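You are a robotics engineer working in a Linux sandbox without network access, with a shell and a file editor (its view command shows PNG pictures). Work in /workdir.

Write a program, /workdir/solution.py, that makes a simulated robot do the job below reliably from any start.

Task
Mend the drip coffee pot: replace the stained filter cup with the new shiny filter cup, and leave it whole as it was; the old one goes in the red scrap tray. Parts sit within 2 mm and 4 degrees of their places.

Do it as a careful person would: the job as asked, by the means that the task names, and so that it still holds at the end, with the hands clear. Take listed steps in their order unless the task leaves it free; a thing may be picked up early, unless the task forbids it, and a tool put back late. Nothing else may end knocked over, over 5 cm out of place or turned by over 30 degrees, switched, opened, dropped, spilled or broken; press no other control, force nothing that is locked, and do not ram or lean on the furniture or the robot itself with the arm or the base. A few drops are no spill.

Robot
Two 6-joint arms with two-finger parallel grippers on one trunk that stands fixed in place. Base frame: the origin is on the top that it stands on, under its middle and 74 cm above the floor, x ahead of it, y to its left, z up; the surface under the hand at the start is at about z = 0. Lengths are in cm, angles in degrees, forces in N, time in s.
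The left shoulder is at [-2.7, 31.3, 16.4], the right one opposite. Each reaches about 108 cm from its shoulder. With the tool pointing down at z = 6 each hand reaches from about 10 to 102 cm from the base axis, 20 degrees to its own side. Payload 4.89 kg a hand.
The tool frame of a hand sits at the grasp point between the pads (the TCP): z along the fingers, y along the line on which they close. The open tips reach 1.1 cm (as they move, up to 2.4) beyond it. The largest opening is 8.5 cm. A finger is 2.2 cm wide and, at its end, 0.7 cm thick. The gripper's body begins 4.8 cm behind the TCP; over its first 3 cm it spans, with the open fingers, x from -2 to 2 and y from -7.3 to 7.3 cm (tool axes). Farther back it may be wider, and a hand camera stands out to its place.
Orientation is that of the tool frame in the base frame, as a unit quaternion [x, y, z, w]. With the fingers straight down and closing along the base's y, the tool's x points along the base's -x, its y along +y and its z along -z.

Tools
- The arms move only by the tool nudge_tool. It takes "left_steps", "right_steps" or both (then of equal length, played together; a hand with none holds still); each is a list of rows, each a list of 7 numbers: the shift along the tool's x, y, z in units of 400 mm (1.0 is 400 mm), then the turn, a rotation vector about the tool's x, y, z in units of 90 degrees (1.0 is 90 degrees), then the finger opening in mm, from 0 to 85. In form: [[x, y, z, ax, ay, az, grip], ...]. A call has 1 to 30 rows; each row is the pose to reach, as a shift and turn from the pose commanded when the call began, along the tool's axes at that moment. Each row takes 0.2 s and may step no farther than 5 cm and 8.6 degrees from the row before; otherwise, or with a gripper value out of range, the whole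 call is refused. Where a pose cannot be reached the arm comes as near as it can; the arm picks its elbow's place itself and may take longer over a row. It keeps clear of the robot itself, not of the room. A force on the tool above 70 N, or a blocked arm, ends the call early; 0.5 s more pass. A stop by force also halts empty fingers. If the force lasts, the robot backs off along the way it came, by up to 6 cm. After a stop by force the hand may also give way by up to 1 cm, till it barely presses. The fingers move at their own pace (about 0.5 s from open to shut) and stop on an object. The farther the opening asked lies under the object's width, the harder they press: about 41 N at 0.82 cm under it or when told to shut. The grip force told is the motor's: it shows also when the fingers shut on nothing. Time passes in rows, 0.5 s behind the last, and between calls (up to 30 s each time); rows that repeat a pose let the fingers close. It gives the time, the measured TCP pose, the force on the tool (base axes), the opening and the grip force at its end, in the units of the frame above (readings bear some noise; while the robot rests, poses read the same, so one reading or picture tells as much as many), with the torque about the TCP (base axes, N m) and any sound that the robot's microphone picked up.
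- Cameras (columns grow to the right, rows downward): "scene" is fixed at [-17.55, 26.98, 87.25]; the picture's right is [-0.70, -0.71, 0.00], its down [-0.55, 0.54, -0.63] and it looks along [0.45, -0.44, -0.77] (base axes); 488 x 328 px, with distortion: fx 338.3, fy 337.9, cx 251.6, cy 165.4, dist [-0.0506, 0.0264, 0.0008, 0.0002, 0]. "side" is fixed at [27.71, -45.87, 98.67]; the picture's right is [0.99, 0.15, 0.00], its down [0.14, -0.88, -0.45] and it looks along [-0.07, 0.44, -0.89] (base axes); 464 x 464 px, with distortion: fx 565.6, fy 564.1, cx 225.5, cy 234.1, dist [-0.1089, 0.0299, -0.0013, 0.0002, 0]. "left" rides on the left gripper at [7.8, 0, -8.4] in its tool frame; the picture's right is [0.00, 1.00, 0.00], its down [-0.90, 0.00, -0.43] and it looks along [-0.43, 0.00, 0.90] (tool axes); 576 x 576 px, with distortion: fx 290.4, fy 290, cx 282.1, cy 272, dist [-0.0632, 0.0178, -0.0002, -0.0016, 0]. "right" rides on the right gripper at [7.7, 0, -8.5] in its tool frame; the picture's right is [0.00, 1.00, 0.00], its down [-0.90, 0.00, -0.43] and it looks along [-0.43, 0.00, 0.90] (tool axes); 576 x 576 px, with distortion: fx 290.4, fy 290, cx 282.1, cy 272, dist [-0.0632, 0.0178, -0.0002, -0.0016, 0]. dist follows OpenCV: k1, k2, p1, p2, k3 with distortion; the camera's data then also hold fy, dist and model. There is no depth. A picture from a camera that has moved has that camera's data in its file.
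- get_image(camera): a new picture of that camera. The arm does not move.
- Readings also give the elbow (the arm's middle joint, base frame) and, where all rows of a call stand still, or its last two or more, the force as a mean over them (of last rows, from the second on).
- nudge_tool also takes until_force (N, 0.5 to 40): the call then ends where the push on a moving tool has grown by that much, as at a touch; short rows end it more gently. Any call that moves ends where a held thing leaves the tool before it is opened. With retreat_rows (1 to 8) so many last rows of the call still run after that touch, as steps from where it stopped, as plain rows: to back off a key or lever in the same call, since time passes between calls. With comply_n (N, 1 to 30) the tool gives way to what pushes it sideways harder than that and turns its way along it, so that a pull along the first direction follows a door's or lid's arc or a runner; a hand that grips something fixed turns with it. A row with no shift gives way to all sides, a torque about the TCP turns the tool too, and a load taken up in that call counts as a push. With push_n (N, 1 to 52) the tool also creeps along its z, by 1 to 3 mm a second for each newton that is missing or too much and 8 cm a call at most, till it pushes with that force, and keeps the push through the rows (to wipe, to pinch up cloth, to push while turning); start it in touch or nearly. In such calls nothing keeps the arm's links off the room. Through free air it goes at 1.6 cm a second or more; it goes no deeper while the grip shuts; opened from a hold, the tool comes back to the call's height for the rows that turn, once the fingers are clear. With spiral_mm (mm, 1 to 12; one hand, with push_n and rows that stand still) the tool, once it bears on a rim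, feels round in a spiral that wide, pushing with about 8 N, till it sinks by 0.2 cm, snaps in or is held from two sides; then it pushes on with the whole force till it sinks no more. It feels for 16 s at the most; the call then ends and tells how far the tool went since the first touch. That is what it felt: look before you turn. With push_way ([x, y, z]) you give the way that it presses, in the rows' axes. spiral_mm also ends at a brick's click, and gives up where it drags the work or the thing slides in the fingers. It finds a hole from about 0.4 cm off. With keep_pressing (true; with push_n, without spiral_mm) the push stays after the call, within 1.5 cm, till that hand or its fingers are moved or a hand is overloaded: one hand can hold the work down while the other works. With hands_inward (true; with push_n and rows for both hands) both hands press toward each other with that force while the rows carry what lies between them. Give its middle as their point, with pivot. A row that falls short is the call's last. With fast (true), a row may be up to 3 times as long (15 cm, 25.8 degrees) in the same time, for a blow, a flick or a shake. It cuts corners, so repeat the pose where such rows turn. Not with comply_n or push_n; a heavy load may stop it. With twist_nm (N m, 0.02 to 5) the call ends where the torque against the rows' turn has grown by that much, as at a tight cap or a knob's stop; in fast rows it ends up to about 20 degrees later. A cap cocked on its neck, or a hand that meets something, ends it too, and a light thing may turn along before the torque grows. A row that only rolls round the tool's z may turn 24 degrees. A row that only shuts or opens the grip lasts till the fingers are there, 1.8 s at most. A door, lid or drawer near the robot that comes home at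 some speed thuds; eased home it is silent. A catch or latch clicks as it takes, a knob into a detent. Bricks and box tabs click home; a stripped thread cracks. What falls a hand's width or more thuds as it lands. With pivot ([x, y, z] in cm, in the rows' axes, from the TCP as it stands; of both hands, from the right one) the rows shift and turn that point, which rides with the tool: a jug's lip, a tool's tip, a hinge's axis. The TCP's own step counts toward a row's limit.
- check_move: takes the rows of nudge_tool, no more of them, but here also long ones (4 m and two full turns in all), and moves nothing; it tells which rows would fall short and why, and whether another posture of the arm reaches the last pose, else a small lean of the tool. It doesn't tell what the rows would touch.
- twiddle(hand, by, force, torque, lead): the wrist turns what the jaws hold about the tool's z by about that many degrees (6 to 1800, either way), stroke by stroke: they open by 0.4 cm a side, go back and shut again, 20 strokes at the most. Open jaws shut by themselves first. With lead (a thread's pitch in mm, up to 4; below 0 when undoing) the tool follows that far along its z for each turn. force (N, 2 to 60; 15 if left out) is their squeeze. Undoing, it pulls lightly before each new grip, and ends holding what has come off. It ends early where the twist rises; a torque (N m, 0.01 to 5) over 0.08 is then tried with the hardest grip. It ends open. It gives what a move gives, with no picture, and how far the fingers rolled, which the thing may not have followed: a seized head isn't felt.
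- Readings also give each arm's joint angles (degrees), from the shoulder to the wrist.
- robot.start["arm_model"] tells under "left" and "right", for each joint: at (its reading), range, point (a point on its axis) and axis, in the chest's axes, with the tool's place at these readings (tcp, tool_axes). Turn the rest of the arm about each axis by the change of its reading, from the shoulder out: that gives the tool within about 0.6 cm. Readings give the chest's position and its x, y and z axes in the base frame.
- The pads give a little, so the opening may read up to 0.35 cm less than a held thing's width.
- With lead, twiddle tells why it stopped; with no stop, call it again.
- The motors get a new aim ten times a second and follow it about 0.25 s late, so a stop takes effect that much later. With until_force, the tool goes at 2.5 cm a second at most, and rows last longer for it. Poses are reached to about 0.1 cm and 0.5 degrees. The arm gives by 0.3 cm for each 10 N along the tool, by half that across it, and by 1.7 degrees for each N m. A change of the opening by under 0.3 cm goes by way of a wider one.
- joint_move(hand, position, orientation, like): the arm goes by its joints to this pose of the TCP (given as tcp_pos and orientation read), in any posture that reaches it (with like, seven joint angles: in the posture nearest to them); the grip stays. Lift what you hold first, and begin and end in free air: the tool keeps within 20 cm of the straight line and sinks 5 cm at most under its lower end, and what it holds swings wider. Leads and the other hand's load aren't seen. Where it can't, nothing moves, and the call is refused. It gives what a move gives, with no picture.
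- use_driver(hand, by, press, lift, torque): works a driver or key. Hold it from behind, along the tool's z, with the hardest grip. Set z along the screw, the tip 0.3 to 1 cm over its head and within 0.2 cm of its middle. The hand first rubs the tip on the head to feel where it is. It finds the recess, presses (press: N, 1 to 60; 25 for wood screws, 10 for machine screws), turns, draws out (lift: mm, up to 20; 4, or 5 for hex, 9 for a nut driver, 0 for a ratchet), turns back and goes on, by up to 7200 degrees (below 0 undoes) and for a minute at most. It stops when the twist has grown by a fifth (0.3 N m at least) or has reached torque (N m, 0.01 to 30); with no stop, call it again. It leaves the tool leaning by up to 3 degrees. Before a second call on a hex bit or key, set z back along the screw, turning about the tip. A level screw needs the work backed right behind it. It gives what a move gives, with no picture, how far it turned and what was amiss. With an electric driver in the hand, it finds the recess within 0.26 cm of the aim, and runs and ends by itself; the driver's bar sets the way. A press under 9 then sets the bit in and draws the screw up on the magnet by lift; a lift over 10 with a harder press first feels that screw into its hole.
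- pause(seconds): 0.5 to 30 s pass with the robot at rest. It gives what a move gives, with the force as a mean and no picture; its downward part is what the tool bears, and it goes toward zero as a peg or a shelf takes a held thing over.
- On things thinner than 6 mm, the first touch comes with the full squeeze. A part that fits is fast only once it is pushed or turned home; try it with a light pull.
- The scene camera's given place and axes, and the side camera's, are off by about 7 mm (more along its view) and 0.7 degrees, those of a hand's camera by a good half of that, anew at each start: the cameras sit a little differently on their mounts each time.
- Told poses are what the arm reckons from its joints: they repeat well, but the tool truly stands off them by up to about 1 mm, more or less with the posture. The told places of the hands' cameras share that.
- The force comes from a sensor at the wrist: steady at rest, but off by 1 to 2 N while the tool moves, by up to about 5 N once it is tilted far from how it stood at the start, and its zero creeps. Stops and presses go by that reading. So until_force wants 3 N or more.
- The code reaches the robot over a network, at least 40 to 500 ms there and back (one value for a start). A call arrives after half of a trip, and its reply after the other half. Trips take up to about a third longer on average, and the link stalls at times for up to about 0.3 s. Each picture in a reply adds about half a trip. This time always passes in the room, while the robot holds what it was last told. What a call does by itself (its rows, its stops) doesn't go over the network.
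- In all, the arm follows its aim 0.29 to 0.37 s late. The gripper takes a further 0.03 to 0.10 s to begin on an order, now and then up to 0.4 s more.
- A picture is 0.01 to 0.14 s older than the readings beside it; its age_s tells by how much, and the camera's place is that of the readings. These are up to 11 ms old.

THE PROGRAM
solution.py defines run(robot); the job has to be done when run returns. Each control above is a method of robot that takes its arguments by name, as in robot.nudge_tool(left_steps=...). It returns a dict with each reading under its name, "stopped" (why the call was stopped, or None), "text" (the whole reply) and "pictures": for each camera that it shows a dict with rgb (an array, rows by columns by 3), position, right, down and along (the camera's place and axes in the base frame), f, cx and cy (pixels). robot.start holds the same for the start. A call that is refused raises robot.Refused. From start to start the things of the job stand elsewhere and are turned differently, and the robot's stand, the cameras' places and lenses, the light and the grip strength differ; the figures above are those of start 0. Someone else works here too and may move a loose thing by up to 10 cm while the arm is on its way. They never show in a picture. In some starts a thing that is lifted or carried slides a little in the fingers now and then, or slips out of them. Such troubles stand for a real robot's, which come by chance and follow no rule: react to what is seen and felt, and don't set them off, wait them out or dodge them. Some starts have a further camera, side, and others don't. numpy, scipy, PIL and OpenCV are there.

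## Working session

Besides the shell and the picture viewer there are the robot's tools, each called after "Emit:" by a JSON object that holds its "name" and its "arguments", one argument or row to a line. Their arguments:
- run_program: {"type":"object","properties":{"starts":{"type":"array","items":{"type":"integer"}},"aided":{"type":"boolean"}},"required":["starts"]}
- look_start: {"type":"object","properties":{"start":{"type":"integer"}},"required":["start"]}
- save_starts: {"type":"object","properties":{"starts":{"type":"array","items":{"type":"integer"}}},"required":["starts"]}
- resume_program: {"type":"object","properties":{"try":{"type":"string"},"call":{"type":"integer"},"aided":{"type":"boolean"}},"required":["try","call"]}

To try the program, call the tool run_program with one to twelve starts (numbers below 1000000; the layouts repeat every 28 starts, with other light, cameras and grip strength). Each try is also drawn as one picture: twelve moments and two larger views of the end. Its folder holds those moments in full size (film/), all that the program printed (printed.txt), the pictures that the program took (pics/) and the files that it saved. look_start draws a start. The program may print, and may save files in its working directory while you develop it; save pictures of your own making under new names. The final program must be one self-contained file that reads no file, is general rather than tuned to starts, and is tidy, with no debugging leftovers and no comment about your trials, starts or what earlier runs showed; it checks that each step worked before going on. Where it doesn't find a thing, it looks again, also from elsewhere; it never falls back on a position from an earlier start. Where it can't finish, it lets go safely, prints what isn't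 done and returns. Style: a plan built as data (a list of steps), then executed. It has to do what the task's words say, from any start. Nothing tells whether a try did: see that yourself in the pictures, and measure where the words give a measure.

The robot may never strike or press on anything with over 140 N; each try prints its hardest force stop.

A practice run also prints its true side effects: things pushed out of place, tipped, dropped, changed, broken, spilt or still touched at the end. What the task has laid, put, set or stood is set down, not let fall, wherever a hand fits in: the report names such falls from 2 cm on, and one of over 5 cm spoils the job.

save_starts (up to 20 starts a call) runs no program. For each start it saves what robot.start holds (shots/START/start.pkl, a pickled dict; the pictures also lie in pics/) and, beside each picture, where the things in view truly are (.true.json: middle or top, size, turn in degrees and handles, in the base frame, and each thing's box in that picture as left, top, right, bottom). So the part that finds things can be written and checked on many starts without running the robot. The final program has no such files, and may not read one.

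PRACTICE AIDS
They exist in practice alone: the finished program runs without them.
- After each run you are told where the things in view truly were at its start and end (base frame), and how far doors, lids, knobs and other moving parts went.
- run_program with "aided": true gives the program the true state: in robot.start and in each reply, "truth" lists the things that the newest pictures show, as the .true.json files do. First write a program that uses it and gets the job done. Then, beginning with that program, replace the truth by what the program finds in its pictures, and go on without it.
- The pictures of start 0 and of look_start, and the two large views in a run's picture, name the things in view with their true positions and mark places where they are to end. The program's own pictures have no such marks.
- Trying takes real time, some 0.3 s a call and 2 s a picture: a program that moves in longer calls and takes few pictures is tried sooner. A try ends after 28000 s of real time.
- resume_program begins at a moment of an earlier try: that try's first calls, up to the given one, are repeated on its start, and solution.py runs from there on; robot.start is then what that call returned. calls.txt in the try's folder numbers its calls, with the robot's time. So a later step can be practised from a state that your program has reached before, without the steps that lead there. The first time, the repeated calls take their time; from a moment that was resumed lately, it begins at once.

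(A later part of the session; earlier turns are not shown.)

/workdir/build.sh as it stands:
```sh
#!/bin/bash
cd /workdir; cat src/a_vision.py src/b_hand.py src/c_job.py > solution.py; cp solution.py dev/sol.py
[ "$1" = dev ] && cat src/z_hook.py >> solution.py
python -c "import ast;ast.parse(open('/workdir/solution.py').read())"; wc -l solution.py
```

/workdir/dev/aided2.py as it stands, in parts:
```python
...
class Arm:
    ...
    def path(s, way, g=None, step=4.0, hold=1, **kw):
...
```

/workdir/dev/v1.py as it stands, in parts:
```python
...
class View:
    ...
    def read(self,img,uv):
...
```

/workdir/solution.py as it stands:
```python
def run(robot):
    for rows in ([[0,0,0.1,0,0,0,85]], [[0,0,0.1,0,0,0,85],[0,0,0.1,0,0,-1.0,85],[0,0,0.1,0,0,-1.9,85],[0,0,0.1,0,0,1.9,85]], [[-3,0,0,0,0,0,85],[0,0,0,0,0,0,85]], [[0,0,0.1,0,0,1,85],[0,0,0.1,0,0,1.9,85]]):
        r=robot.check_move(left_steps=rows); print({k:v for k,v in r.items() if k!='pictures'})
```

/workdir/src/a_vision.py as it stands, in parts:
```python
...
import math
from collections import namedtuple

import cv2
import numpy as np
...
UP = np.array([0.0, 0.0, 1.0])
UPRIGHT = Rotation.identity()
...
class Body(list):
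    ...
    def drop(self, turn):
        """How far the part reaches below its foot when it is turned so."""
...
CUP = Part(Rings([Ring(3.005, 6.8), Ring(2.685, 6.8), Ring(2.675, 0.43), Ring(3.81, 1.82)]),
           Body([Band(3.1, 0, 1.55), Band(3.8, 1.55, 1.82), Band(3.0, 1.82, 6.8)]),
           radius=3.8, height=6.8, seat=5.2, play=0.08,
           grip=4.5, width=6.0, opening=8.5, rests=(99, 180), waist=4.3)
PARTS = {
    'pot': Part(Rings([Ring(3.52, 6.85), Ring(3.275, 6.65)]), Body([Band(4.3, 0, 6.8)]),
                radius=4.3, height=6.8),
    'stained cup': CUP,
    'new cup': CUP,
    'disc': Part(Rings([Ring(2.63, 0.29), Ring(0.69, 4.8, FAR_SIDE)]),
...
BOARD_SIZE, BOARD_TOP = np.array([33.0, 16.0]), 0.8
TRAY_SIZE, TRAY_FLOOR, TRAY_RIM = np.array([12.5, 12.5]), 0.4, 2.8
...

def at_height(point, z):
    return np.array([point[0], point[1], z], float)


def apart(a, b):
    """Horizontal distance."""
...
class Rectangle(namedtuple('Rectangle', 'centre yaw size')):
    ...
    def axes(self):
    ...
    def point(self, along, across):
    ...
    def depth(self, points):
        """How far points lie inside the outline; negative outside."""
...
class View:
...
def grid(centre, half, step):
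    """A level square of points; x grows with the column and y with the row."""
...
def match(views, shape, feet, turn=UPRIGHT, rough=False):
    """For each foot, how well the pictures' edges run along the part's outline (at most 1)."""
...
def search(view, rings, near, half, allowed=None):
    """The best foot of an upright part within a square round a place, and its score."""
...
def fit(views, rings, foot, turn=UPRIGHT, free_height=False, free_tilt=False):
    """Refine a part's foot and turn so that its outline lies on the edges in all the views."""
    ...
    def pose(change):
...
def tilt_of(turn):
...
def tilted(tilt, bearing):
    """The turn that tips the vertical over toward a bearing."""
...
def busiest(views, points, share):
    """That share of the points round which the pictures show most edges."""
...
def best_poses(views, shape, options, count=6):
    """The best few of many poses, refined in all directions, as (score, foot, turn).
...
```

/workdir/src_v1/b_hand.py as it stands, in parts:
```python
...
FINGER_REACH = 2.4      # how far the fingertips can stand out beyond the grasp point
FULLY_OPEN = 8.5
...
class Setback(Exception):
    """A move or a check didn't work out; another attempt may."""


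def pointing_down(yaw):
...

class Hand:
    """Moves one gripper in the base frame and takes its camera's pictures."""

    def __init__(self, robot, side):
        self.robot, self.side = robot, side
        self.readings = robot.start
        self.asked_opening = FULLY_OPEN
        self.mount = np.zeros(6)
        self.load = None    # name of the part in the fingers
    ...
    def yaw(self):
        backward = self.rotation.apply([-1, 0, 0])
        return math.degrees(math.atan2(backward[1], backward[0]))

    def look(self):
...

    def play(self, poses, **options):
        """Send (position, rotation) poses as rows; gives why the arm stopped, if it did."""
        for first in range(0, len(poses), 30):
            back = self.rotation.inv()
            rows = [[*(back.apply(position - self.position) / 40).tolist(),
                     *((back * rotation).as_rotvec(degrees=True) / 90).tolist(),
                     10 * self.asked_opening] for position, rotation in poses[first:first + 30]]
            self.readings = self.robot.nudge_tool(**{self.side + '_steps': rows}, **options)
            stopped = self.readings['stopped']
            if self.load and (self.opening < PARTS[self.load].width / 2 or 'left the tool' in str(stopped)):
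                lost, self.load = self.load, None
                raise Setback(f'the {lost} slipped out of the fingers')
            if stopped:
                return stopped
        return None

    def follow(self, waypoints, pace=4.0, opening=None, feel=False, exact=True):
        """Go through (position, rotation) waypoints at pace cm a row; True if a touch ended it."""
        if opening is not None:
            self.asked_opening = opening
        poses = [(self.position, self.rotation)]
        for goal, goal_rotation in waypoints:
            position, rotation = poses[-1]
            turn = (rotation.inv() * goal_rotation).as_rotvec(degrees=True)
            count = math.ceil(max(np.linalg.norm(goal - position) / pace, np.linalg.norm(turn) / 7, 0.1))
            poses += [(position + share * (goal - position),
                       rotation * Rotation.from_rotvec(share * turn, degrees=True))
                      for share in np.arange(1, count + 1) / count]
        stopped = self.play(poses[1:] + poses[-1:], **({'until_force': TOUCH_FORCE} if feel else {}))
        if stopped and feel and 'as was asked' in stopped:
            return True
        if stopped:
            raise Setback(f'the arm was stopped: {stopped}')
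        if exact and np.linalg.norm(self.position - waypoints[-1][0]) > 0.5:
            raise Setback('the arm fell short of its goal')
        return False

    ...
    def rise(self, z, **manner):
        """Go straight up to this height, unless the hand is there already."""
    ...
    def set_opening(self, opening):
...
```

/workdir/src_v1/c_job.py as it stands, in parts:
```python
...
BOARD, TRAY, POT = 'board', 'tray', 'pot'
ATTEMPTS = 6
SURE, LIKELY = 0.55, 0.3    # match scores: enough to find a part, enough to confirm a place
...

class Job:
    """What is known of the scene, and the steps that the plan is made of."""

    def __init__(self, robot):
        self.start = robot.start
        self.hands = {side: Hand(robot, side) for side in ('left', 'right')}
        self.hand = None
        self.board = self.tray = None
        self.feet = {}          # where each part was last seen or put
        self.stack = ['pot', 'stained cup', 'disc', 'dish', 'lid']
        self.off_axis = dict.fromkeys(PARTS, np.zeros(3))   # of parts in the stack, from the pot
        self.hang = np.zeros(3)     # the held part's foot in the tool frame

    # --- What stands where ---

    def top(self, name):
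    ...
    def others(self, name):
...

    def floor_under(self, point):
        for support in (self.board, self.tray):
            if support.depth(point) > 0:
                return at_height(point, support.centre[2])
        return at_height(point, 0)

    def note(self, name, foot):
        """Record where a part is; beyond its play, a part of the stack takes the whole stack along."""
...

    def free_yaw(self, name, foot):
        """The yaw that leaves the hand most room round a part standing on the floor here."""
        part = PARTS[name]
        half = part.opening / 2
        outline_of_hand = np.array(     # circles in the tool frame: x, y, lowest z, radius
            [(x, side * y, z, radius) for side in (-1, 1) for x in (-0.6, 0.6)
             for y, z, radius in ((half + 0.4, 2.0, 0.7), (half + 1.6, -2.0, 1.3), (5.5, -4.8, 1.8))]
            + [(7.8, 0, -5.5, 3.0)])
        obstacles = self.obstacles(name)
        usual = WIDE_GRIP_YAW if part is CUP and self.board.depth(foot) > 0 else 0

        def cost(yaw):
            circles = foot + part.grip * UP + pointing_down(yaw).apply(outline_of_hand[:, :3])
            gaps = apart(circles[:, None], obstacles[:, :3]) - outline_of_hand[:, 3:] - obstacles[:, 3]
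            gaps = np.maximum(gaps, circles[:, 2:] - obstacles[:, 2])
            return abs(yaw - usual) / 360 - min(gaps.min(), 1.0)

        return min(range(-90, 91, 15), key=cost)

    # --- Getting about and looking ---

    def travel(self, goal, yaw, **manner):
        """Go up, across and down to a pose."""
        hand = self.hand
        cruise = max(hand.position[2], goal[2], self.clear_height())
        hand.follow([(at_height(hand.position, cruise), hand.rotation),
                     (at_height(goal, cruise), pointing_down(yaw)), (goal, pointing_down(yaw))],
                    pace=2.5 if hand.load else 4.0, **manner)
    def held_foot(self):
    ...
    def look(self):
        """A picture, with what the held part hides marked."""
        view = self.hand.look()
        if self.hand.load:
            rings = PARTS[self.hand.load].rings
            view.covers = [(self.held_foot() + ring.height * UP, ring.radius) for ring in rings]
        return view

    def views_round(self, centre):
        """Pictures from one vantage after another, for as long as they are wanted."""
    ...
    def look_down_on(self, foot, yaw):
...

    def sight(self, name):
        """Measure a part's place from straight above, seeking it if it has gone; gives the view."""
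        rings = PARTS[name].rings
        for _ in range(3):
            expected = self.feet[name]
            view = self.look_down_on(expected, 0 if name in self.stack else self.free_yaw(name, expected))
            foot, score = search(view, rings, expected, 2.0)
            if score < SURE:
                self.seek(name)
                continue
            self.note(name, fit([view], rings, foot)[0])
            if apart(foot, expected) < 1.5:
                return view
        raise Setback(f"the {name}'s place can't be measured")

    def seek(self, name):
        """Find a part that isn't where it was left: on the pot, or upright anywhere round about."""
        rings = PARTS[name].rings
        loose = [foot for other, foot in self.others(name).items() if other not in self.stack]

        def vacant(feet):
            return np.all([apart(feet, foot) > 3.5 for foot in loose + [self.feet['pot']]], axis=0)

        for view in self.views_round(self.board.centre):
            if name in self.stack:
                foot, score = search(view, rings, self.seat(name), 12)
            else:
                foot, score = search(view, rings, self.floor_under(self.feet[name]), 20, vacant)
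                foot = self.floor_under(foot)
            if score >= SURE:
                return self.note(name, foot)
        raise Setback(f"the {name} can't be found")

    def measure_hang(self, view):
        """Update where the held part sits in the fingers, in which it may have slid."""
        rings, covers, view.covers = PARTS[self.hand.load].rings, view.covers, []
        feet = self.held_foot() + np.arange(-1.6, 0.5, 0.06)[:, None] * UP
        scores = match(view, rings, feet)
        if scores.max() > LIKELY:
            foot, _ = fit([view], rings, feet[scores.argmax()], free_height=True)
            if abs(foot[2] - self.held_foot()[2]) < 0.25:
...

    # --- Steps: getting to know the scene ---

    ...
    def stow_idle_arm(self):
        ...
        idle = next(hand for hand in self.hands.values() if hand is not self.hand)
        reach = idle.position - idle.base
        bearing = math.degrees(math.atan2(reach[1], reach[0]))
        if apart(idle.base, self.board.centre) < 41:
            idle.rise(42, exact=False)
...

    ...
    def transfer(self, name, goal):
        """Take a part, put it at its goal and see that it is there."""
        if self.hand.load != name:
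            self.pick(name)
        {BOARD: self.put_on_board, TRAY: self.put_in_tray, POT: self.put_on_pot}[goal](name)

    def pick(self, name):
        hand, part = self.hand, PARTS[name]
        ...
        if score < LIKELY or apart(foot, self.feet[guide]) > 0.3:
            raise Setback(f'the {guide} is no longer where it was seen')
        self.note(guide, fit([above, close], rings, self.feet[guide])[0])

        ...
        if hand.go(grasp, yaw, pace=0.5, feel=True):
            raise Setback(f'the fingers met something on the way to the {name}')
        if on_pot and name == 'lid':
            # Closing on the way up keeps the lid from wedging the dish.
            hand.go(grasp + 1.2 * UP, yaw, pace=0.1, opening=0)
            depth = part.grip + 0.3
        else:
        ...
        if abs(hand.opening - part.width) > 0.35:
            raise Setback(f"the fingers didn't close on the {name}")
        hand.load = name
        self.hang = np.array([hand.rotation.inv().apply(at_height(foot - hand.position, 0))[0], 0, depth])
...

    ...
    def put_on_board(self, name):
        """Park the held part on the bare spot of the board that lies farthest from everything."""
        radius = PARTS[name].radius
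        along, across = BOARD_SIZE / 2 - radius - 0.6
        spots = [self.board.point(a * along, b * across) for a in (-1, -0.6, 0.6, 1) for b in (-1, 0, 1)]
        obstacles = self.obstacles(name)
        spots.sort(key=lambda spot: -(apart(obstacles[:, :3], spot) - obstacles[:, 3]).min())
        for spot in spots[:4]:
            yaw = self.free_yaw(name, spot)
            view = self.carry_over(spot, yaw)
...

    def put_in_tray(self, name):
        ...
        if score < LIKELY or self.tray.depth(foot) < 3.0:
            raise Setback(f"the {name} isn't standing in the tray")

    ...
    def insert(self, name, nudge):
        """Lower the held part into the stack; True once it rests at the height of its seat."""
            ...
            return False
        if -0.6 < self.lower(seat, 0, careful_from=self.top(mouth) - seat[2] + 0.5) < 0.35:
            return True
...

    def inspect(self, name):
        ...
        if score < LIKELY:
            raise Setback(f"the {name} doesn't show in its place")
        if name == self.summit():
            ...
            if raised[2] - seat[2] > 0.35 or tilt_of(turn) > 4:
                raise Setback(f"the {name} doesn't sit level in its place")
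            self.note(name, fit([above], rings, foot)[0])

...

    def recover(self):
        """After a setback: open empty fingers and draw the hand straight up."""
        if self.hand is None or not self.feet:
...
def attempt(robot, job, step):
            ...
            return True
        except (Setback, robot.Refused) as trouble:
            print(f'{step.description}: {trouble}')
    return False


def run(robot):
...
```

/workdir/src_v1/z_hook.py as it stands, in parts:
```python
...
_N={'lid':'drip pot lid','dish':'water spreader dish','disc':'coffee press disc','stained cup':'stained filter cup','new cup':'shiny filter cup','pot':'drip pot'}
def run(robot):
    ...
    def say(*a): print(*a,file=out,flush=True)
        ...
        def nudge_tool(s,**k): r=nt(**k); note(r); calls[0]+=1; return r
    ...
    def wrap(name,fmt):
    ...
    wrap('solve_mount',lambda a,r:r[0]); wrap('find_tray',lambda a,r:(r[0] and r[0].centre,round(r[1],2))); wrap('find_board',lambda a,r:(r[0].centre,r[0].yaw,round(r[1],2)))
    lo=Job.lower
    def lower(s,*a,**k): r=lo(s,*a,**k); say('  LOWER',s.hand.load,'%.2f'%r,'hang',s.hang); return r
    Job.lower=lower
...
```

View /workdir/pics/t.png

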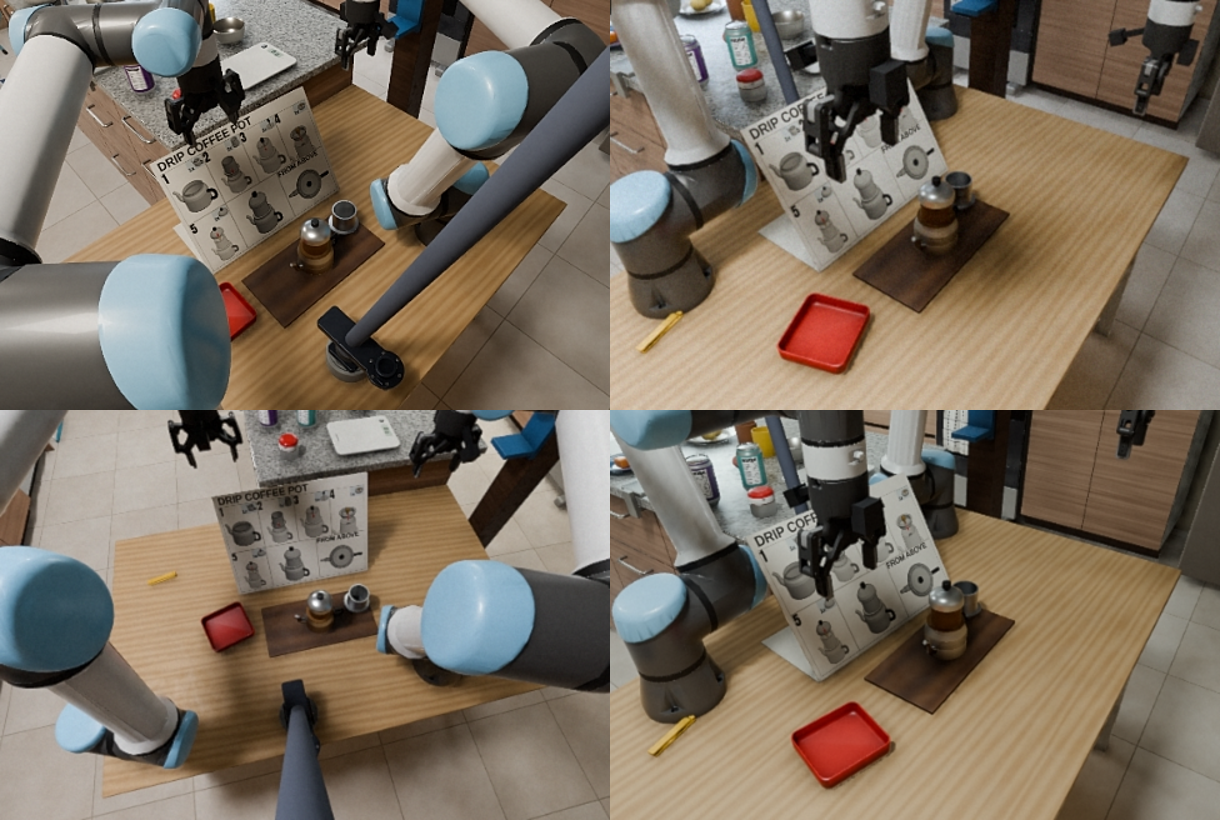

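```bash
cd /workdir && cp src/c_job.py dev/c_job_before.py && python - <<'E'
import re
def sub(s,a,b,n=1):
    assert s.count(a)==n,(s.count(a),a); return s.replace(a,b)
# ---------------- vision
p='src/a_vision.py'; s=open(p).read()
s=sub(s,"from collections import namedtuple\n","from collections import namedtuple\nfrom itertools import islice\n")
s=sub(s,'''def at_height(point, z):''','''def bearing_of(direction):
    return math.degrees(math.atan2(direction[1], direction[0]))


def at_height(point, z):''')
open(p,'w').write(s)
# ---------------- hand
p='src/b_hand.py'; s=open(p).read()
s=sub(s,'''    """A move or a check didn't work out; another attempt may."""
''','''    """A move or a check didn't work out; another attempt may, once the stray part is found again."""

    def __init__(self, reason, stray=None):
        super().__init__(reason)
        self.stray = stray


class Slip(Setback):
    """The held part has left the fingers."""
''')
s=sub(s,'''class Hand:''','''def hand_shape(opening):
    """Fingers, their links, camera, body and wrist as spheres (x, y, z, radius) in the tool frame."""
    half = opening / 2
    finger = [(half + 0.4, 1.3, 0.7), (half + 0.4, -0.5, 0.7), (half + 1.6, -3.3, 1.3), (5.5, -6.6, 1.8)]
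    fingers = [(x, side * y, z, radius) for side in (-1, 1) for x in (-0.6, 0.6) for y, z, radius in finger]
    return np.array(fingers + [(7.8, 0, -8.5, 3.0), (0, 0, -11, 4.2), (0, 0, -18, 4.5), (0, 0, -25, 5.5)])


class Hand:''')
s=sub(s,'''        backward = self.rotation.apply([-1, 0, 0])
        return math.degrees(math.atan2(backward[1], backward[0]))
''','''        return bearing_of(self.rotation.apply([-1, 0, 0]))
''')
a=s.index("    def play(self"); b=s.index("    def follow(self")
s=s[:a]+'''    def steps(self, poses):
        """(position, rotation) poses as this hand's rows of a call."""
        back = self.rotation.inv()
        return {self.side + '_steps': [[*(back.apply(position - self.position) / 40).tolist(),
                                        *((back * rotation).as_rotvec(degrees=True) / 90).tolist(),
                                        10 * self.asked_opening] for position, rotation in poses]}

    def can_follow(self, waypoints):
        try:
            return 'every row is in reach' in self.robot.check_move(**self.steps(waypoints))['text']
        except self.robot.Refused:
            return False

    def play(self, poses, **options):
        """Go through poses, one to a row; gives why the arm stopped, if it did."""
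        for first in range(0, len(poses), 30):
            if first and np.linalg.norm(self.position - poses[first - 1][0]) > 0.8:
                break
            self.readings = self.robot.nudge_tool(**self.steps(poses[first:first + 30]), **options)
            stopped = self.readings['stopped']
            if self.load and (self.opening < PARTS[self.load].width / 2 or 'left the tool' in str(stopped)):
                lost, self.load = self.load, None
                raise Slip(f'the {lost} slipped out of the fingers', lost)
            if stopped:
                return stopped
        return None

'''+s[b:]
open(p,'w').write(s.rstrip()+'\n\n')
# ---------------- job
p='src/c_job.py'; s=open(p).read()
a=s.index("ATTEMPTS = 6"); b=s.index("class Job:")
s=s[:a]+'''AS_FOUND = ['pot', 'stained cup', 'disc', 'dish', 'lid']
MENDED = ['pot', 'new cup', 'disc', 'dish', 'lid']
ATTEMPTS = 8
CERTAIN, SURE, FAIR, LIKELY = 0.7, 0.55, 0.42, 0.3      # grades of match scores
CAMERA_ASIDE = 7.0          # the hand stands this far aside when its camera is over a place
TRAVEL_HEIGHT = 38.0
WIDE_GRIP_YAW = -90         # wide-open fingers close across the board, clear of the pot's handle
MOST_LEAN = 45
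LANE_HALF_WIDTH, LANE_FLARE = 12.0, 0.35    # the hand keeps to a lane along the board, off the leaflet
VANTAGES = [(3, 0, 33), (2, -11, 32), (2, 11, 32), (10, 0, 32), (-2, 0, 38)]
NUDGES = [(0, 0, 0), (0, 0, 0), (0.08, 0, 0)]


'''+s[b:]
s=sub(s,'''        self.stack = ['pot', 'stained cup', 'disc', 'dish', 'lid']
''','''        self.turns = {}         # of the parts that aren't upright or fully seated
        self.strays = set()     # parts that have to be looked for
        self.misses = []        # (name, foot) where a part was taken to be but wasn't
        self.stack = list(AS_FOUND)
''')
s=sub(s,'''    def floor_under(self, point):
        for support in (self.board, self.tray):
            if support.depth(point) > 0:
                return at_height(point, support.centre[2])
        return at_height(point, 0)
''','''    def floor_under(self, points):
        """The places on the board, the tray or the table below these points."""
        z = np.select([self.board.depth(points) > 0, self.tray.depth(points) > 0], [BOARD_TOP, TRAY_FLOOR])
        return points * (1 - UP) + z[..., None] * UP
''')
a=s.index("    def free_yaw"); b=s.index("    # --- Getting about")
s=s[:a]+'''    def room(self, name, position, rotation, opening):
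        """The least gap between the hand in this pose and everything but this part, up to 1 cm."""
        shape, obstacles = hand_shape(opening), self.obstacles(name)
        centres, radii = position + rotation.apply(shape[:, :3]), shape[:, 3]
        beside = apart(centres[:, None], obstacles[:, :3]) - obstacles[:, 3]
        above = centres[:, 2:] - obstacles[:, 2]
        across = np.abs((centres - self.board.centre) @ self.board.axes()[1])
        in_lane = LANE_HALF_WIDTH + LANE_FLARE * centres[:, 2] - across
        over_floor = np.where(radii > 1, centres[:, 2] - self.floor_under(position)[2], np.inf)
        gaps = np.min([np.maximum(beside, above).min(1), in_lane, over_floor], axis=0) - radii
        return min(gaps.min(), 1.0)

    def free_yaw(self, name, foot):
        """The yaw that leaves the hand most room round a part standing on the floor here."""
        part = PARTS[name]
        usual = WIDE_GRIP_YAW if part is CUP and self.board.depth(foot) > 0 else 0
        return max(range(-90, 91, 15), key=lambda yaw: (
            self.room(name, foot + part.grip * UP, pointing_down(yaw), part.opening) - abs(yaw - usual) / 360))

    def parking_spots(self, name):
        """The spots of the board that lie farthest from everything else."""
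        along, across = BOARD_SIZE / 2 - PARTS[name].radius - 0.6
        spots = [self.board.point(a * along, b * across) for a in (-1, -0.6, 0.6, 1) for b in (-1, 0, 1)]
        obstacles = self.obstacles(name)
        return sorted(spots, key=lambda spot: -(apart(obstacles[:, :3], spot) - obstacles[:, 3]).min())[:4]

'''+s[b:]
a=s.index("    def sight(self"); b=s.index("    # --- Steps: getting to know")
s=s[:a]+'''    def sight(self, name):
        """Measure an upright part's place from straight above; gives the view."""
        rings = PARTS[name].rings
        for _ in range(3):
            expected = self.feet[name]
            view = self.look_down_on(expected, 0 if name in self.stack else self.free_yaw(name, expected))
            foot, score = search(view, rings, expected, 2.0)
            if score < SURE:
                break
            self.note(name, fit([view], rings, foot)[0])
            if apart(foot, expected) < 1.5:
                return view
        raise Setback(f"the {name} isn't as it was left", name)

    def measure_hang(self, view):
        """Update where the held part sits in the fingers, in which it may have slid."""
        rings, covers, view.covers = PARTS[self.hand.load].rings, view.covers, []
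        expected, slides = self.held_foot(), np.arange(-1.6, 0.5, 0.06)
        scores = match([view], rings, expected + slides[:, None] * UP)
        if scores.max() > LIKELY:
            slid = scores.max() > scores[np.abs(slides) < 0.25].max() + 0.1
            foot, _ = fit([view], rings, expected + slid * slides[scores.argmax()] * UP, free_height=slid)
            seen = self.hand.rotation.inv().apply(foot - self.hand.position)
            self.hang += (seen - self.hang) * [1 if slid else 0.5, 1, 1]
        view.covers = covers

    # --- Parts that have strayed ---

    def poses_on_pot(self, name):
        """(shape, options) families of poses for a part that is seated or cocked on the pot."""
        part, seat = PARTS[name], self.seat(name)
        mouth = max(self.top(member) for member in self.stack if member != name or name == 'pot')
        sinks_from_sight = seat[2] + part.height < mouth
        if not sinks_from_sight:
            yield part.rings, [(UPRIGHT, grid(seat, 12 if name in self.stack else 1, 0.4).reshape(-1, 3))]
        if name != 'pot':
            heights = max(seat[2] + 0.3, mouth - 1.7) + np.arange(4) * 0.6
            feet = np.concatenate([grid(at_height(seat, z), 1.6, 0.4).reshape(-1, 3) for z in heights])
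            yield (part.body if sinks_from_sight else part.rings,
                   [(tilted(tilt, bearing), feet) for tilt in (8, 22) for bearing in range(0, 360, 30)])

    def poses_on_floor(self, name, views, margin):
        """(shape, options) families of poses for a part that stands or lies round about the board."""
        part = PARTS[name]
        spots = grid(self.board.centre, BOARD_SIZE[0] / 2 + margin, 0.6).reshape(-1, 3)
        spots = self.floor_under(spots[self.board.depth(spots) > -margin])
        spots = busiest(views, spots + 2 * UP, 0.3) - 2 * UP
        yield part.rings, [(UPRIGHT, spots)]
        for tilt in part.rests:
            turns = [tilted(tilt, bearing) for bearing in range(0, 360 if tilt < 180 else 1, 15)]
            yield part.body, [(turn, spots + at_height(turn.apply(-part.height / 2 * UP), part.body.drop(turn)))
                              for turn in turns]

    def likeliest_pose(self, name, views, margin):
        """The (score, foot, turn) that best explains what the other parts leave over in these views."""
        def erase(names):
            for view in views:
                for other in names:
                    view.erase(PARTS[other], self.feet[other])

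        def families():
            erase(set(self.others(name)) - set(self.stack) - self.strays)
            if apart(self.feet[name], self.feet['pot']) < 6:
                yield from self.poses_on_pot(name)
            if name != 'pot':
                erase(set(self.stack) - {name})
                yield from self.poses_on_floor(name, views, margin)

        best = (0.0, self.feet[name], UPRIGHT)
        for shape, options in families():
            for score, foot, turn in best_poses(views, shape, options):
                score -= 0.1 * sum(missed == name and np.linalg.norm(foot - place) < 1.0
                                   for missed, place in self.misses)
                best = max(best, (score, foot, turn), key=lambda pose: pose[0])
            if best[0] >= CERTAIN:
                break
        return best

    def find_again(self, name):
        """Find a part that isn't as it was left: moved, fallen, tipped over or cocked on the pot."""
        last = self.feet[name]
        for centre, margin in ((self.board.centre, 11), (last, 25)):
            views = list(islice(self.views_round(centre), 3))
            score, foot, turn = self.likeliest_pose(name, views, margin)
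            if score >= FAIR:
                break
            if name == 'disc' and apart(last, self.feet['pot']) < 3:
                # Down in the cup it can't be seen; the fingers will feel for it.
                foot, turn = self.seat(name), UPRIGHT
                break
        else:
            raise Setback(f"the {name} can't be found")

        rest = self.floor_under(foot)
        on_pot = foot[2] - PARTS[name].body.drop(turn) > rest[2] + 3 or name == 'pot'
        self.stack = [member for member in self.stack if member != name] + [name] * on_pot
        if on_pot:
            rest = at_height(foot, self.seat(name)[2])
        self.strays.discard(name)
        self.turns.pop(name, None)
        if name == 'pot' or tilt_of(turn) < 6 and foot[2] < rest[2] + 0.4:
            self.note(name, rest)
        else:
            self.feet[name], self.turns[name] = foot, turn

    def first_in_reach(self, options):
        """The best of some (merit, waypoints) options that the arm can follow."""
        for _, waypoints in sorted(options, key=lambda option: -option[0])[:40]:
            if self.hand.can_follow(waypoints):
                return waypoints
        raise Setback('the arm has no way to get there')

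    def way_in(self, position, rotation):
        """Waypoints down from over everything and then along the fingers to a pose."""
        before = position - 5 * rotation.apply(UP)
        cruise = max(self.top(name) for name in self.others(None)) + 9
        return [(at_height(before, cruise), rotation), (before, rotation), (position, rotation)]

    def grip_askew(self, name):
        """Grip a part along its axis if it leans, across its waist if it lies; gives the way out."""
        hand, part, foot, turn = self.hand, PARTS[name], self.feet[name], self.turns[name]
        axis, tilt = turn.apply(UP), tilt_of(turn)
        bearing = bearing_of(axis)
        if tilt <= MOST_LEAN:
            aim, beyond, opening = foot + part.grip * axis, 0, min(part.opening + 0.5, FULLY_OPEN)
            leans, yaws = (tilt, tilt / 2), range(-90, 91, 30)
        else:
            aim, beyond, opening = foot + part.waist * axis, 0.8, FULLY_OPEN
            leans, yaws = range(MOST_LEAN, -1, -15), (bearing, bearing - math.copysign(180, bearing))
        options = []
        for lean in leans:
            for yaw in yaws:
                rotation = tilted(lean, bearing) * pointing_down(yaw)
                position = aim - beyond * rotation.apply(UP)
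                position[2] = max(position[2], self.floor_under(aim)[2] + FINGER_REACH)
                merit = self.room(name, position, rotation, opening) + lean / 45 - abs(yaw) / 360
                options.append((merit, self.way_in(position, rotation)))
        way = self.first_in_reach(options)

        hand.rise(way[0][0][2])
        hand.follow(way[:1], opening=opening)
        if hand.follow(way[1:2], pace=0.5, feel=True):
            raise Setback(f'the hand met something on the way to the {name}')
        hand.follow(way[2:], pace=0.5, feel=True)
        hand.set_opening(0)
        if hand.opening < part.width / 2:
            raise Setback(f"the fingers didn't close on the {name}", name)
        return way[1::-1]

    def stand_up(self, name):
        """Take a part that is askew, swing it toward upright and set it down on the board."""
        hand, part = self.hand, PARTS[name]
        way_out = self.grip_askew(name)
        grip_turn = hand.rotation.inv() * self.turns[name]
        self.hang = hand.rotation.inv().apply(self.feet[name] - hand.position)
        hand.load = name
        self.stack = [member for member in self.stack if member != name]
        hand.follow([(hand.position + 2.5 * UP, hand.rotation)], pace=0.5, exact=False)
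        hand.rise(way_out[-1][0][2], pace=1.0, exact=False)

        axis = (hand.rotation * grip_turn).apply(UP)
        options = []
        for left in range(0, 181, 8):
            swung = tilted(left - tilt_of(self.turns[name]), bearing_of(axis)) * hand.rotation
            if tilt_of(swung * pointing_down(0)) > MOST_LEAN + 1 or left > tilt_of(self.turns[name]):
                continue
            for spin in range(-180, 180, 30):
                rotation = Rotation.from_euler('z', spin, degrees=True) * swung
                for spot in self.parking_spots(name):
                    position = spot + part.body.drop(rotation * grip_turn) * UP - rotation.apply(self.hang)
                    merit = 3 * self.room(name, position, rotation, FULLY_OPEN) - left / 30 - abs(spin) / 360
                    options.append((merit, [(at_height(position, hand.position[2]), rotation), (position, rotation)]))
        over, (position, rotation) = self.first_in_reach(options)
        hand.follow([over], pace=2.0, exact=False)
        if not hand.follow([(position + 1.5 * UP, rotation)], pace=0.5, feel=True, exact=False):
            hand.follow([(position - 1.5 * UP, rotation)], pace=0.15, feel=True, exact=False)

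        hand.load = None
        self.feet[name] = self.held_foot()
        self.strays.add(name)
        hand.set_opening(min(hand.opening + 1.8, FULLY_OPEN))
        hand.follow(self.way_in(hand.position, rotation)[1::-1], pace=1.0, exact=False)

'''+s[b:]
s=sub(s,'''        reach = idle.position - idle.base
        bearing = math.degrees(math.atan2(reach[1], reach[0]))
''','''        bearing = bearing_of(idle.position - idle.base)
''')
s=sub(s,'''        if self.hand.load != name:
            self.pick(name)
        {BOARD''','''        while self.strays:
            self.find_again(min(self.strays))
        if goal == POT:
            self.complete_below(name)
        if self.hand.load != name:
            middle = self.feet[name] + self.turns.get(name, UPRIGHT).apply(PARTS[name].height / 2 * UP)
            if goal == TRAY and self.tray.depth(middle) > 3.0:
                return
            if name in self.turns:
                self.stand_up(name)
                raise Setback(f'the {name} was askew and has been set down afresh')
            self.pick(name)
        {BOARD''')
s=sub(s,'''    def pick(self, name):''','''    def complete_below(self, name):
        """Seat the part that belongs under this one anew if it has come out of its place."""
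        below = MENDED[MENDED.index(name) - 1]
        if below not in self.stack or below in self.turns:
            if self.hand.load not in (None, below):
                self.put_on_board(self.hand.load)
            self.transfer(below, POT)

    def pick(self, name):''')
s=sub(s,"is no longer where it was seen')","is no longer where it was seen', guide)")
s=sub(s,"met something on the way to the {name}')\n        if on_pot","met something on the way to the {name}', name)\n        if on_pot")
s=sub(s,'''            raise Setback(f"the fingers didn't close on the {name}")
''','''            raise Setback(f"the fingers didn't close on the {name}", name)
''')
s=sub(s,"depth = part.grip + 0.3","depth = part.grip + 0.05")
a=s.index("        along, across = BOARD_SIZE / 2 - radius - 0.6\n        spots = [self.board.point(a * along, b * across) for a in (-1, -0.6, 0.6, 1) for b in (-1, 0, 1)]\n        obstacles = self.obstacles(name)\n        spots.sort"); b=s.index("            yaw = self.free_yaw(name, spot)")
s=s[:a]+"        for spot in self.parking_spots(name):\n"+s[b:]
s=sub(s,"isn't standing in the tray\")","isn't standing in the tray\", name)")
s=sub(s,"doesn't show in its place\")","doesn't show in its place\", name)")
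s=sub(s,"doesn't sit level in its place\")","doesn't sit level in its place\", name)")
s=sub(s,"+ 0.5) < 0.35:","+ 0.5) < 0.3:")
s=sub(s,'''    def recover(self):
''','''    def take_note(self, setback):
        """Mark the part that a setback has put in doubt."""
        name = setback.stray
        if isinstance(setback, Slip):
            self.feet[name] = self.held_foot()
        elif name:
            self.misses.append((name, self.feet[name]))
        if name:
            self.strays.add(name)

    def recover(self):
''')
s=sub(s,'''        except (Setback, robot.Refused) as trouble:
            print(f'{step.description}: {trouble}')
''','''        except (Setback, robot.Refused) as trouble:
            print(f'{step.description}: {trouble}')
            if isinstance(trouble, Setback):
                job.take_note(trouble)
''')
open(p,'w').write(s)
E
./build.sh dev; sed -n 1,400p src/c_job.py | grep -n "def " | head -60
```

```text
1307 solution.py
23:    def __init__(self, robot):
38:    def top(self, name):
41:    def summit(self):
45:    def seat(self, name):
48:    def others(self, name):
51:    def floor_under(self, points):
56:    def note(self, name, foot):
67:    def obstacles(self, name):
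77:    def clear_height(self):
82:    def room(self, name, position, rotation, opening):
94:    def free_yaw(self, name, foot):
101:    def parking_spots(self, name):
110:    def travel(self, goal, yaw, **manner):
118:    def held_foot(self):
121:    def look(self):
129:    def views_round(self, centre):
135:    def look_down_on(self, foot, yaw):
140:    def sight(self, name):
154:    def measure_hang(self, view):
168:    def poses_on_pot(self, name):
181:    def poses_on_floor(self, name, views, margin):
193:    def likeliest_pose(self, name, views, margin):
195:        def erase(names):
200:        def families():
218:    def find_again(self, name):
245:    def first_in_reach(self, options):
252:    def way_in(self, position, rotation):
258:    def grip_askew(self, name):
289:    def stand_up(self, name):
325:    def choose_hand(self):
327:        def views():
344:    def locate_board(self):
354:    def stow_idle_arm(self):
367:    def locate_parts(self):
388:    def calibrate(self, views):
```

```bash
cd /workdir && python - <<'E'
def sub(s,a,b,n=1):
    assert s.count(a)==n,(s.count(a),a); return s.replace(a,b)
p='src/c_job.py'; s=open(p).read()
a=s.index("    def grip_askew"); b=s.index("    # --- Steps: getting to know")
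s=s[:a]+'''    def grips_askew(self, name, opening):
        """(merit, waypoints) grips: along the part's axis if it leans, across its waist if it lies."""
        part, foot, turn = PARTS[name], self.feet[name], self.turns[name]
        axis, tilt = turn.apply(UP), tilt_of(turn)
        bearing = bearing_of(axis)
        if tilt <= MOST_LEAN:
            aim, beyond = foot + part.grip * axis, 0.0
            leans, yaws = (tilt, tilt / 2), range(-90, 91, 30)
        else:
            aim, beyond = foot + part.waist * axis, 0.8
            leans, yaws = range(MOST_LEAN, -1, -15), (bearing, bearing - math.copysign(180, bearing))
        for lean, yaw in product(leans, yaws):
            rotation = tilted(lean, bearing) * pointing_down(yaw)
            position = aim - beyond * rotation.apply(UP)
            position[2] = max(position[2], self.floor_under(aim)[2] + FINGER_REACH)
            merit = self.room(name, position, rotation, opening) + lean / MOST_LEAN - abs(yaw) / 360
            yield merit, self.way_in(position, rotation)

    def pick_askew(self, name):
        hand, part = self.hand, PARTS[name]
        opening = min(part.opening + 0.5, FULLY_OPEN) if tilt_of(self.turns[name]) <= MOST_LEAN else FULLY_OPEN
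        over, before, grasp = self.first_in_reach(self.grips_askew(name, opening))
        hand.rise(over[0][2])
        hand.follow([over], opening=opening)
        if hand.follow([before], pace=0.5, feel=True):
            raise Setback(f'the hand met something on the way to the {name}', name)
        hand.follow([grasp], pace=0.5, feel=True)
        hand.set_opening(0)
        if hand.opening < part.width / 2:
            raise Setback(f"the fingers didn't close on the {name}", name)
        hand.load = name
        self.hang = hand.rotation.inv().apply(self.feet[name] - hand.position)
        self.hang_turn = hand.rotation.inv() * self.turns[name]
        self.stack = [member for member in self.stack if member != name]
        hand.rise(hand.position[2] + 2.5, pace=0.5)
        hand.rise(over[0][2], pace=1.0, exact=False)

    def places_upright(self, name):
        """(merit, waypoints) ways to set down a part held askew, as near upright as the hand can lean."""
        hand, turn = self.hand, self.hand.rotation * self.hang_turn
        tilt, bearing, spots = tilt_of(turn), bearing_of(turn.apply(UP)), self.parking_spots(name)
        for swing, yaw in product(np.arange(tilt, 0, -7.5), range(-135, 136, 15)):
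            spin = Rotation.from_euler('z', yaw - hand.yaw, degrees=True)
            rotation = spin * tilted(-swing, bearing) * hand.rotation
            if tilt_of(rotation * pointing_down(0)) > MOST_LEAN + 4 or abs(yaw - hand.yaw) > 170:
                continue
            for spot in spots:
                position = spot + PARTS[name].body.drop(rotation * self.hang_turn) * UP - rotation.apply(self.hang)
                merit = 3 * self.room(name, position, rotation, FULLY_OPEN) + swing / 30 - abs(yaw) / 360
                yield merit, [(at_height(position, hand.position[2]), rotation), (position, rotation)]

    def stand_up(self, name):
        """Swing a part that is held askew toward upright, and let it settle on the board."""
        hand = self.hand
        over, (position, rotation) = self.first_in_reach(self.places_upright(name))
        hand.follow([over], pace=2.0, exact=False)
        for height, pace in ((1.5, 0.5), (-1.5, 0.15)):
            if hand.follow([(position + height * UP, rotation)], pace=pace, feel=True, exact=False):
                break
        hand.load = None
        self.feet[name] = self.held_foot()
        self.strays.add(name)
        hand.set_opening(min(hand.opening + 1.8, FULLY_OPEN))
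        hand.follow(self.way_in(hand.position, rotation)[1::-1], pace=1.0, exact=False)

'''+s[b:]
s=sub(s,'''        self.hang = np.zeros(3)     # the held part's foot in the tool frame
''','''        self.hang = np.zeros(3)     # the held part's foot in the tool frame
        self.hang_turn = UPRIGHT    # and its turn, if it is held askew
''')
s=sub(s,'''            if name in self.turns:
                self.stand_up(name)
                raise Setback(f'the {name} was askew and has been set down afresh')
            self.pick(name)
''','''            (self.pick_askew if name in self.turns else self.pick)(name)
        if name in self.turns:
            self.stand_up(name)
            raise Setback(f'the {name} was askew and has been set down afresh')
''')
s=sub(s,'''        if self.hand.load:
            self.put_on_board(self.hand.load)
        self.hand.rise(TRAVEL''','''        if self.hand.load:
            (self.stand_up if self.hand.load in self.turns else self.put_on_board)(self.hand.load)
        self.hand.rise(TRAVEL''')
s=sub(s,"[:40]","[:60]")
open(p,'w').write(s)
p='src/a_vision.py'; s=open(p).read()
s=sub(s,"import islice","import islice, product")
open(p,'w').write(s)
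p='src/z_hook.py'; s=open(p).read()
s=sub(s,"    lo=Job.lower\n","""    wrap('best_poses',lambda a,r:' | '.join('%.2f %s t%.0f'%(s_,f,tilt_of(t)) for s_,f,t in sorted(r,key=lambda x:-x[0])[:3]))
    fa=Job.find_again
    def find_again(s,n):
        try: fa(s,n)
        finally:
            t=TRUE.get(_N[n]); u=s.turns.get(n,UPRIGHT)
            say('  FOUND',n,'middle',s.feet[n]+u.apply(UP*PARTS[n].height/2),'tilt %.0f'%tilt_of(u),'bearing %.0f'%bearing_of(u.apply(UP)),s.stack,'TRUE',t and (t['centre'],t['tilt']))
    Job.find_again=find_again
    cf=Hand.can_follow
    def can_follow(s,w): r=cf(s,w); calls[0]+=1; say('    reach',r,w[-1][0],'lean %.0f'%tilt_of(w[-1][1]*pointing_down(0)),'yaw %.0f'%bearing_of(w[-1][1].apply([-1,0,0]))); return r
    Hand.can_follow=can_follow
    lo=Job.lower
""")
open(p,'w').write(s)
E
./build.sh dev; python -c "
import sys; sys.path.insert(0,'dev'); import sol; print('ok')"; python -m pyflakes dev/sol.py 2>/dev/null
```

```text
1319 solution.py
ok
```

Emit:
{"name": "run_program", "arguments": {
  "starts": [40,48,49],
  "aided": true
}}

```text
start 40: the program ran to its end; ended at 330 s after 165 calls; force stops 0; side effects: none; picture: runs/018_start40/film.png
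truly, at the start (base frame, cm): drip pot middle [25.7, -11.6, 4.2], turned -90.0 degrees; shiny filter cup middle [28.7, -23.9, 4.2], turned 180.0 degrees; drip pot lid middle [25.7, -11.5, 14.5], turned -90.0 degrees; stained filter cup middle [25.7, -11.5, 9.4], turned -90.0 degrees; scrap top [29.6, 15.6, 0.4], turned -80.0 degrees; kitchen scale middle [83.0, -40.0, 16.9], turned 0.0 degrees; kitchen scale tare button middle [88.5, -48.6, 17.9], slid to -0.0 (shut 0.0, open 0.2); dial middle [80.0, -14.0, 20.8], turned to 0.0 degrees (shut 0.0, open 355.0); drip coffee pot leaflet middle [49.6, -13.2, 13.3], turned -89.0 degrees; kitchen timer middle [80.0, -14.0, 17.7], turned 0.0 degrees; empty can middle [94.0, -23.0, 21.9], turned 0.0 degrees
truly, at the end (base frame, cm): drip pot middle [25.7, -11.6, 4.2], turned -90.0 degrees; shiny filter cup middle [25.7, -11.5, 9.4], turned -90.0 degrees; drip pot lid middle [25.7, -11.5, 14.5], turned -90.0 degrees; stained filter cup middle [29.6, 15.3, 3.8], turned -91.0 degrees; scrap top [29.6, 15.6, 0.4], turned -80.0 degrees; drip coffee pot leaflet middle [49.6, -13.2, 13.3], turned -89.0 degrees; coffee board middle [25.7, -11.5, 0.4], turned -90.0 degrees
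truly, parts that move: kitchen scale tare button slides from 0 (shut) to 2 (open) mm: -0 at the start, -0 to -0 on the way, -0 at the end; dial turns from 0 (shut) to 355 (open) degrees: 0 at the start, 0 to 0 on the way, 0 at the end; bag clip jaw turns from 0 (shut) to 110 (open) degrees: -0 at the start, -0 to -0 on the way, -0 at the end
Done: the pot is whole with the new cup, and the stained cup is in the tray. @165

start 48: the program ran to its end; ended at 359 s after 173 calls; force stops 0; side effects: none; picture: runs/018_start48/film.png
truly, at the start (base frame, cm): drip pot middle [25.7, -11.6, 4.2], turned -90.0 degrees; shiny filter cup middle [28.7, -23.9, 4.2], turned -180.0 degrees; drip pot lid middle [25.7, -11.5, 14.5], turned -90.0 degrees; stained filter cup middle [25.7, -11.5, 9.4], turned -90.0 degrees; scrap top [25.8, 13.2, 0.4], turned -90.0 degrees; drip coffee pot leaflet middle [48.2, -9.0, 13.3], turned -82.0 degrees; coffee board middle [25.7, -11.5, 0.4], turned -90.0 degrees; kitchen scale middle [83.0, -40.0, 16.9], turned 0.0 degrees; red scrap tray middle [25.8, 13.2, 1.4], turned -90.0 degrees; dial middle [80.0, -14.0, 20.8], turned to 0.0 degrees (shut 0.0, open 355.0); kitchen timer middle [80.0, -14.0, 17.7], turned 0.0 degrees
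truly, at the end (base frame, cm): drip pot middle [25.7, -11.6, 4.2], turned -90.0 degrees; shiny filter cup middle [25.6, -11.4, 9.4], turned -84.0 degrees; drip pot lid middle [25.7, -11.4, 14.5], turned -90.0 degrees; stained filter cup middle [25.9, 12.8, 3.8], turned -90.0 degrees; scrap top [25.8, 13.2, 0.4], turned -90.0 degrees; drip coffee pot leaflet middle [48.2, -9.0, 13.3], turned -82.0 degrees; coffee board middle [25.7, -11.5, 0.4], turned -90.0 degrees
truly, parts that move: dial turns from 0 (shut) to 355 (open) degrees: 0 at the start, 0 to 0 on the way, 0 at the end; bag clip jaw turns from 0 (shut) to 110 (open) degrees: -0 at the start, -0 to -0 on the way, -0 at the end
Done: the pot is whole with the new cup, and the stained cup is in the tray. @173

start 49: the program ran to its end; ended at 306 s after 164 calls; force stops 0; side effects: none; picture: runs/018_start49/film.png
truly, at the start (base frame, cm): drip pot middle [25.7, -11.6, 4.2], turned -90.0 degrees; shiny filter cup middle [28.7, -23.9, 4.2], turned 180.0 degrees; drip pot lid middle [25.7, -11.5, 14.5], turned -90.0 degrees; stained filter cup middle [25.7, -11.5, 9.4], turned -90.0 degrees; scrap top [27.9, 14.7, 0.4], turned -100.0 degrees; drip coffee pot leaflet middle [47.8, -10.2, 13.3], turned -87.0 degrees; dial middle [80.0, -14.0, 20.8], turned to 0.0 degrees (shut 0.0, open 355.0); kitchen timer middle [80.0, -14.0, 17.7], turned 0.0 degrees; kitchen scale middle [83.0, -40.0, 16.9], turned 0.0 degrees
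truly, at the end (base frame, cm): drip pot middle [25.7, -11.6, 4.2], turned -90.0 degrees; shiny filter cup middle [25.8, -11.5, 9.4], turned -90.0 degrees; drip pot lid middle [25.8, -11.6, 14.5], turned -89.0 degrees; stained filter cup middle [27.9, 14.4, 3.8], turned -90.0 degrees; scrap top [27.9, 14.7, 0.4], turned -100.0 degrees; drip coffee pot leaflet middle [47.8, -10.2, 13.3], turned -87.0 degrees; coffee board middle [25.7, -11.5, 0.4], turned -90.0 degrees
truly, parts that move: dial turns from 0 (shut) to 355 (open) degrees: 0 at the start, 0 to 0 on the way, 0 at the end; bag clip jaw turns from 0 (shut) to 110 (open) degrees: -0 at the start, -0 to -0 on the way, -0 at the end
Done: the pot is whole with the new cup, and the stained cup is in the tray. @164
```

```bash
cd /workdir && cat > src/x_drop.py <<'E'

# ---- development only: let go of parts on purpose to exercise the recovery ----
_follow=Hand.follow; _rng=[]; _done=set()
def _drop_follow(s,waypoints,pace=4.0,opening=None,feel=False,exact=True):
    import sys
    if not _rng: _rng.append(np.random.default_rng(int(abs(s.robot.start['pictures']['scene']['f'])*1000)))
    r=_rng[0]; f=sys._getframe(1); names=[]; goal=None
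    while f:
        names.append(f.f_code.co_name)
        if f.f_code.co_name=='transfer' and goal is None: goal=f.f_locals['goal']
        f=f.f_back
    key=(s.load,goal)
    if s.load and key not in _done and names[0]=='travel' and 'find_again' not in names:
        _done.add(key)
        if r.random()<DROP_CHANCE:
            p=s.position+r.choice([0,r.random(),r.random(),1])*at_height(waypoints[-1][0]-s.position,0); t=r.choice(DROP_TILTS); R0=s.rotation
            R=tilted(t,r.uniform(0,360))*R0
            _follow(s,[(p+UP*t/20,R)],pace=2.5,exact=False)
            lost,s.load=s.load,None; s.set_opening(min(s.opening+2,8.5)); s.set_opening(0)
            _follow(s,[(s.position,R0)],exact=False)
            print('DROP',lost,p,'tilt',t)
            raise Slip(f'the {lost} slipped out of the fingers',lost)
    return _follow(s,waypoints,pace,opening,feel,exact)
Hand.follow=_drop_follow
DROP_CHANCE=0.5; DROP_TILTS=[0,0,10,25]
E
./build.sh dev && cat src/x_drop.py >> solution.py && grep -v "^    \|PIC" runs/018_start48/trace.txt | grep -n "LOWER\|!!!"
```

```text
1319 solution.py
21:  LOWER lid -0.07 hang [-0.02  0.02  5.35]
34:  LOWER dish 0.05 hang [-0.03  0.06  3.35]
47:  LOWER disc -0.01 hang [0.03 0.04 5.54]
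61:  LOWER stained cup 0.02 hang [-0.    0.01  4.56]
76:  LOWER new cup 0.08 hang [0.05 0.02 4.59]
91:  LOWER disc 6.25 hang [-0.05  0.03  5.44]
98:  LOWER disc 0.01 hang [-0.07  0.    5.44]
113:  LOWER dish 0.04 hang [-0.01  0.06  3.29]
128:  LOWER lid -0.02 hang [-0.01  0.03  5.32]
133:!!! Done: the pot is whole with the new cup, and the stained cup is in the tray.
```

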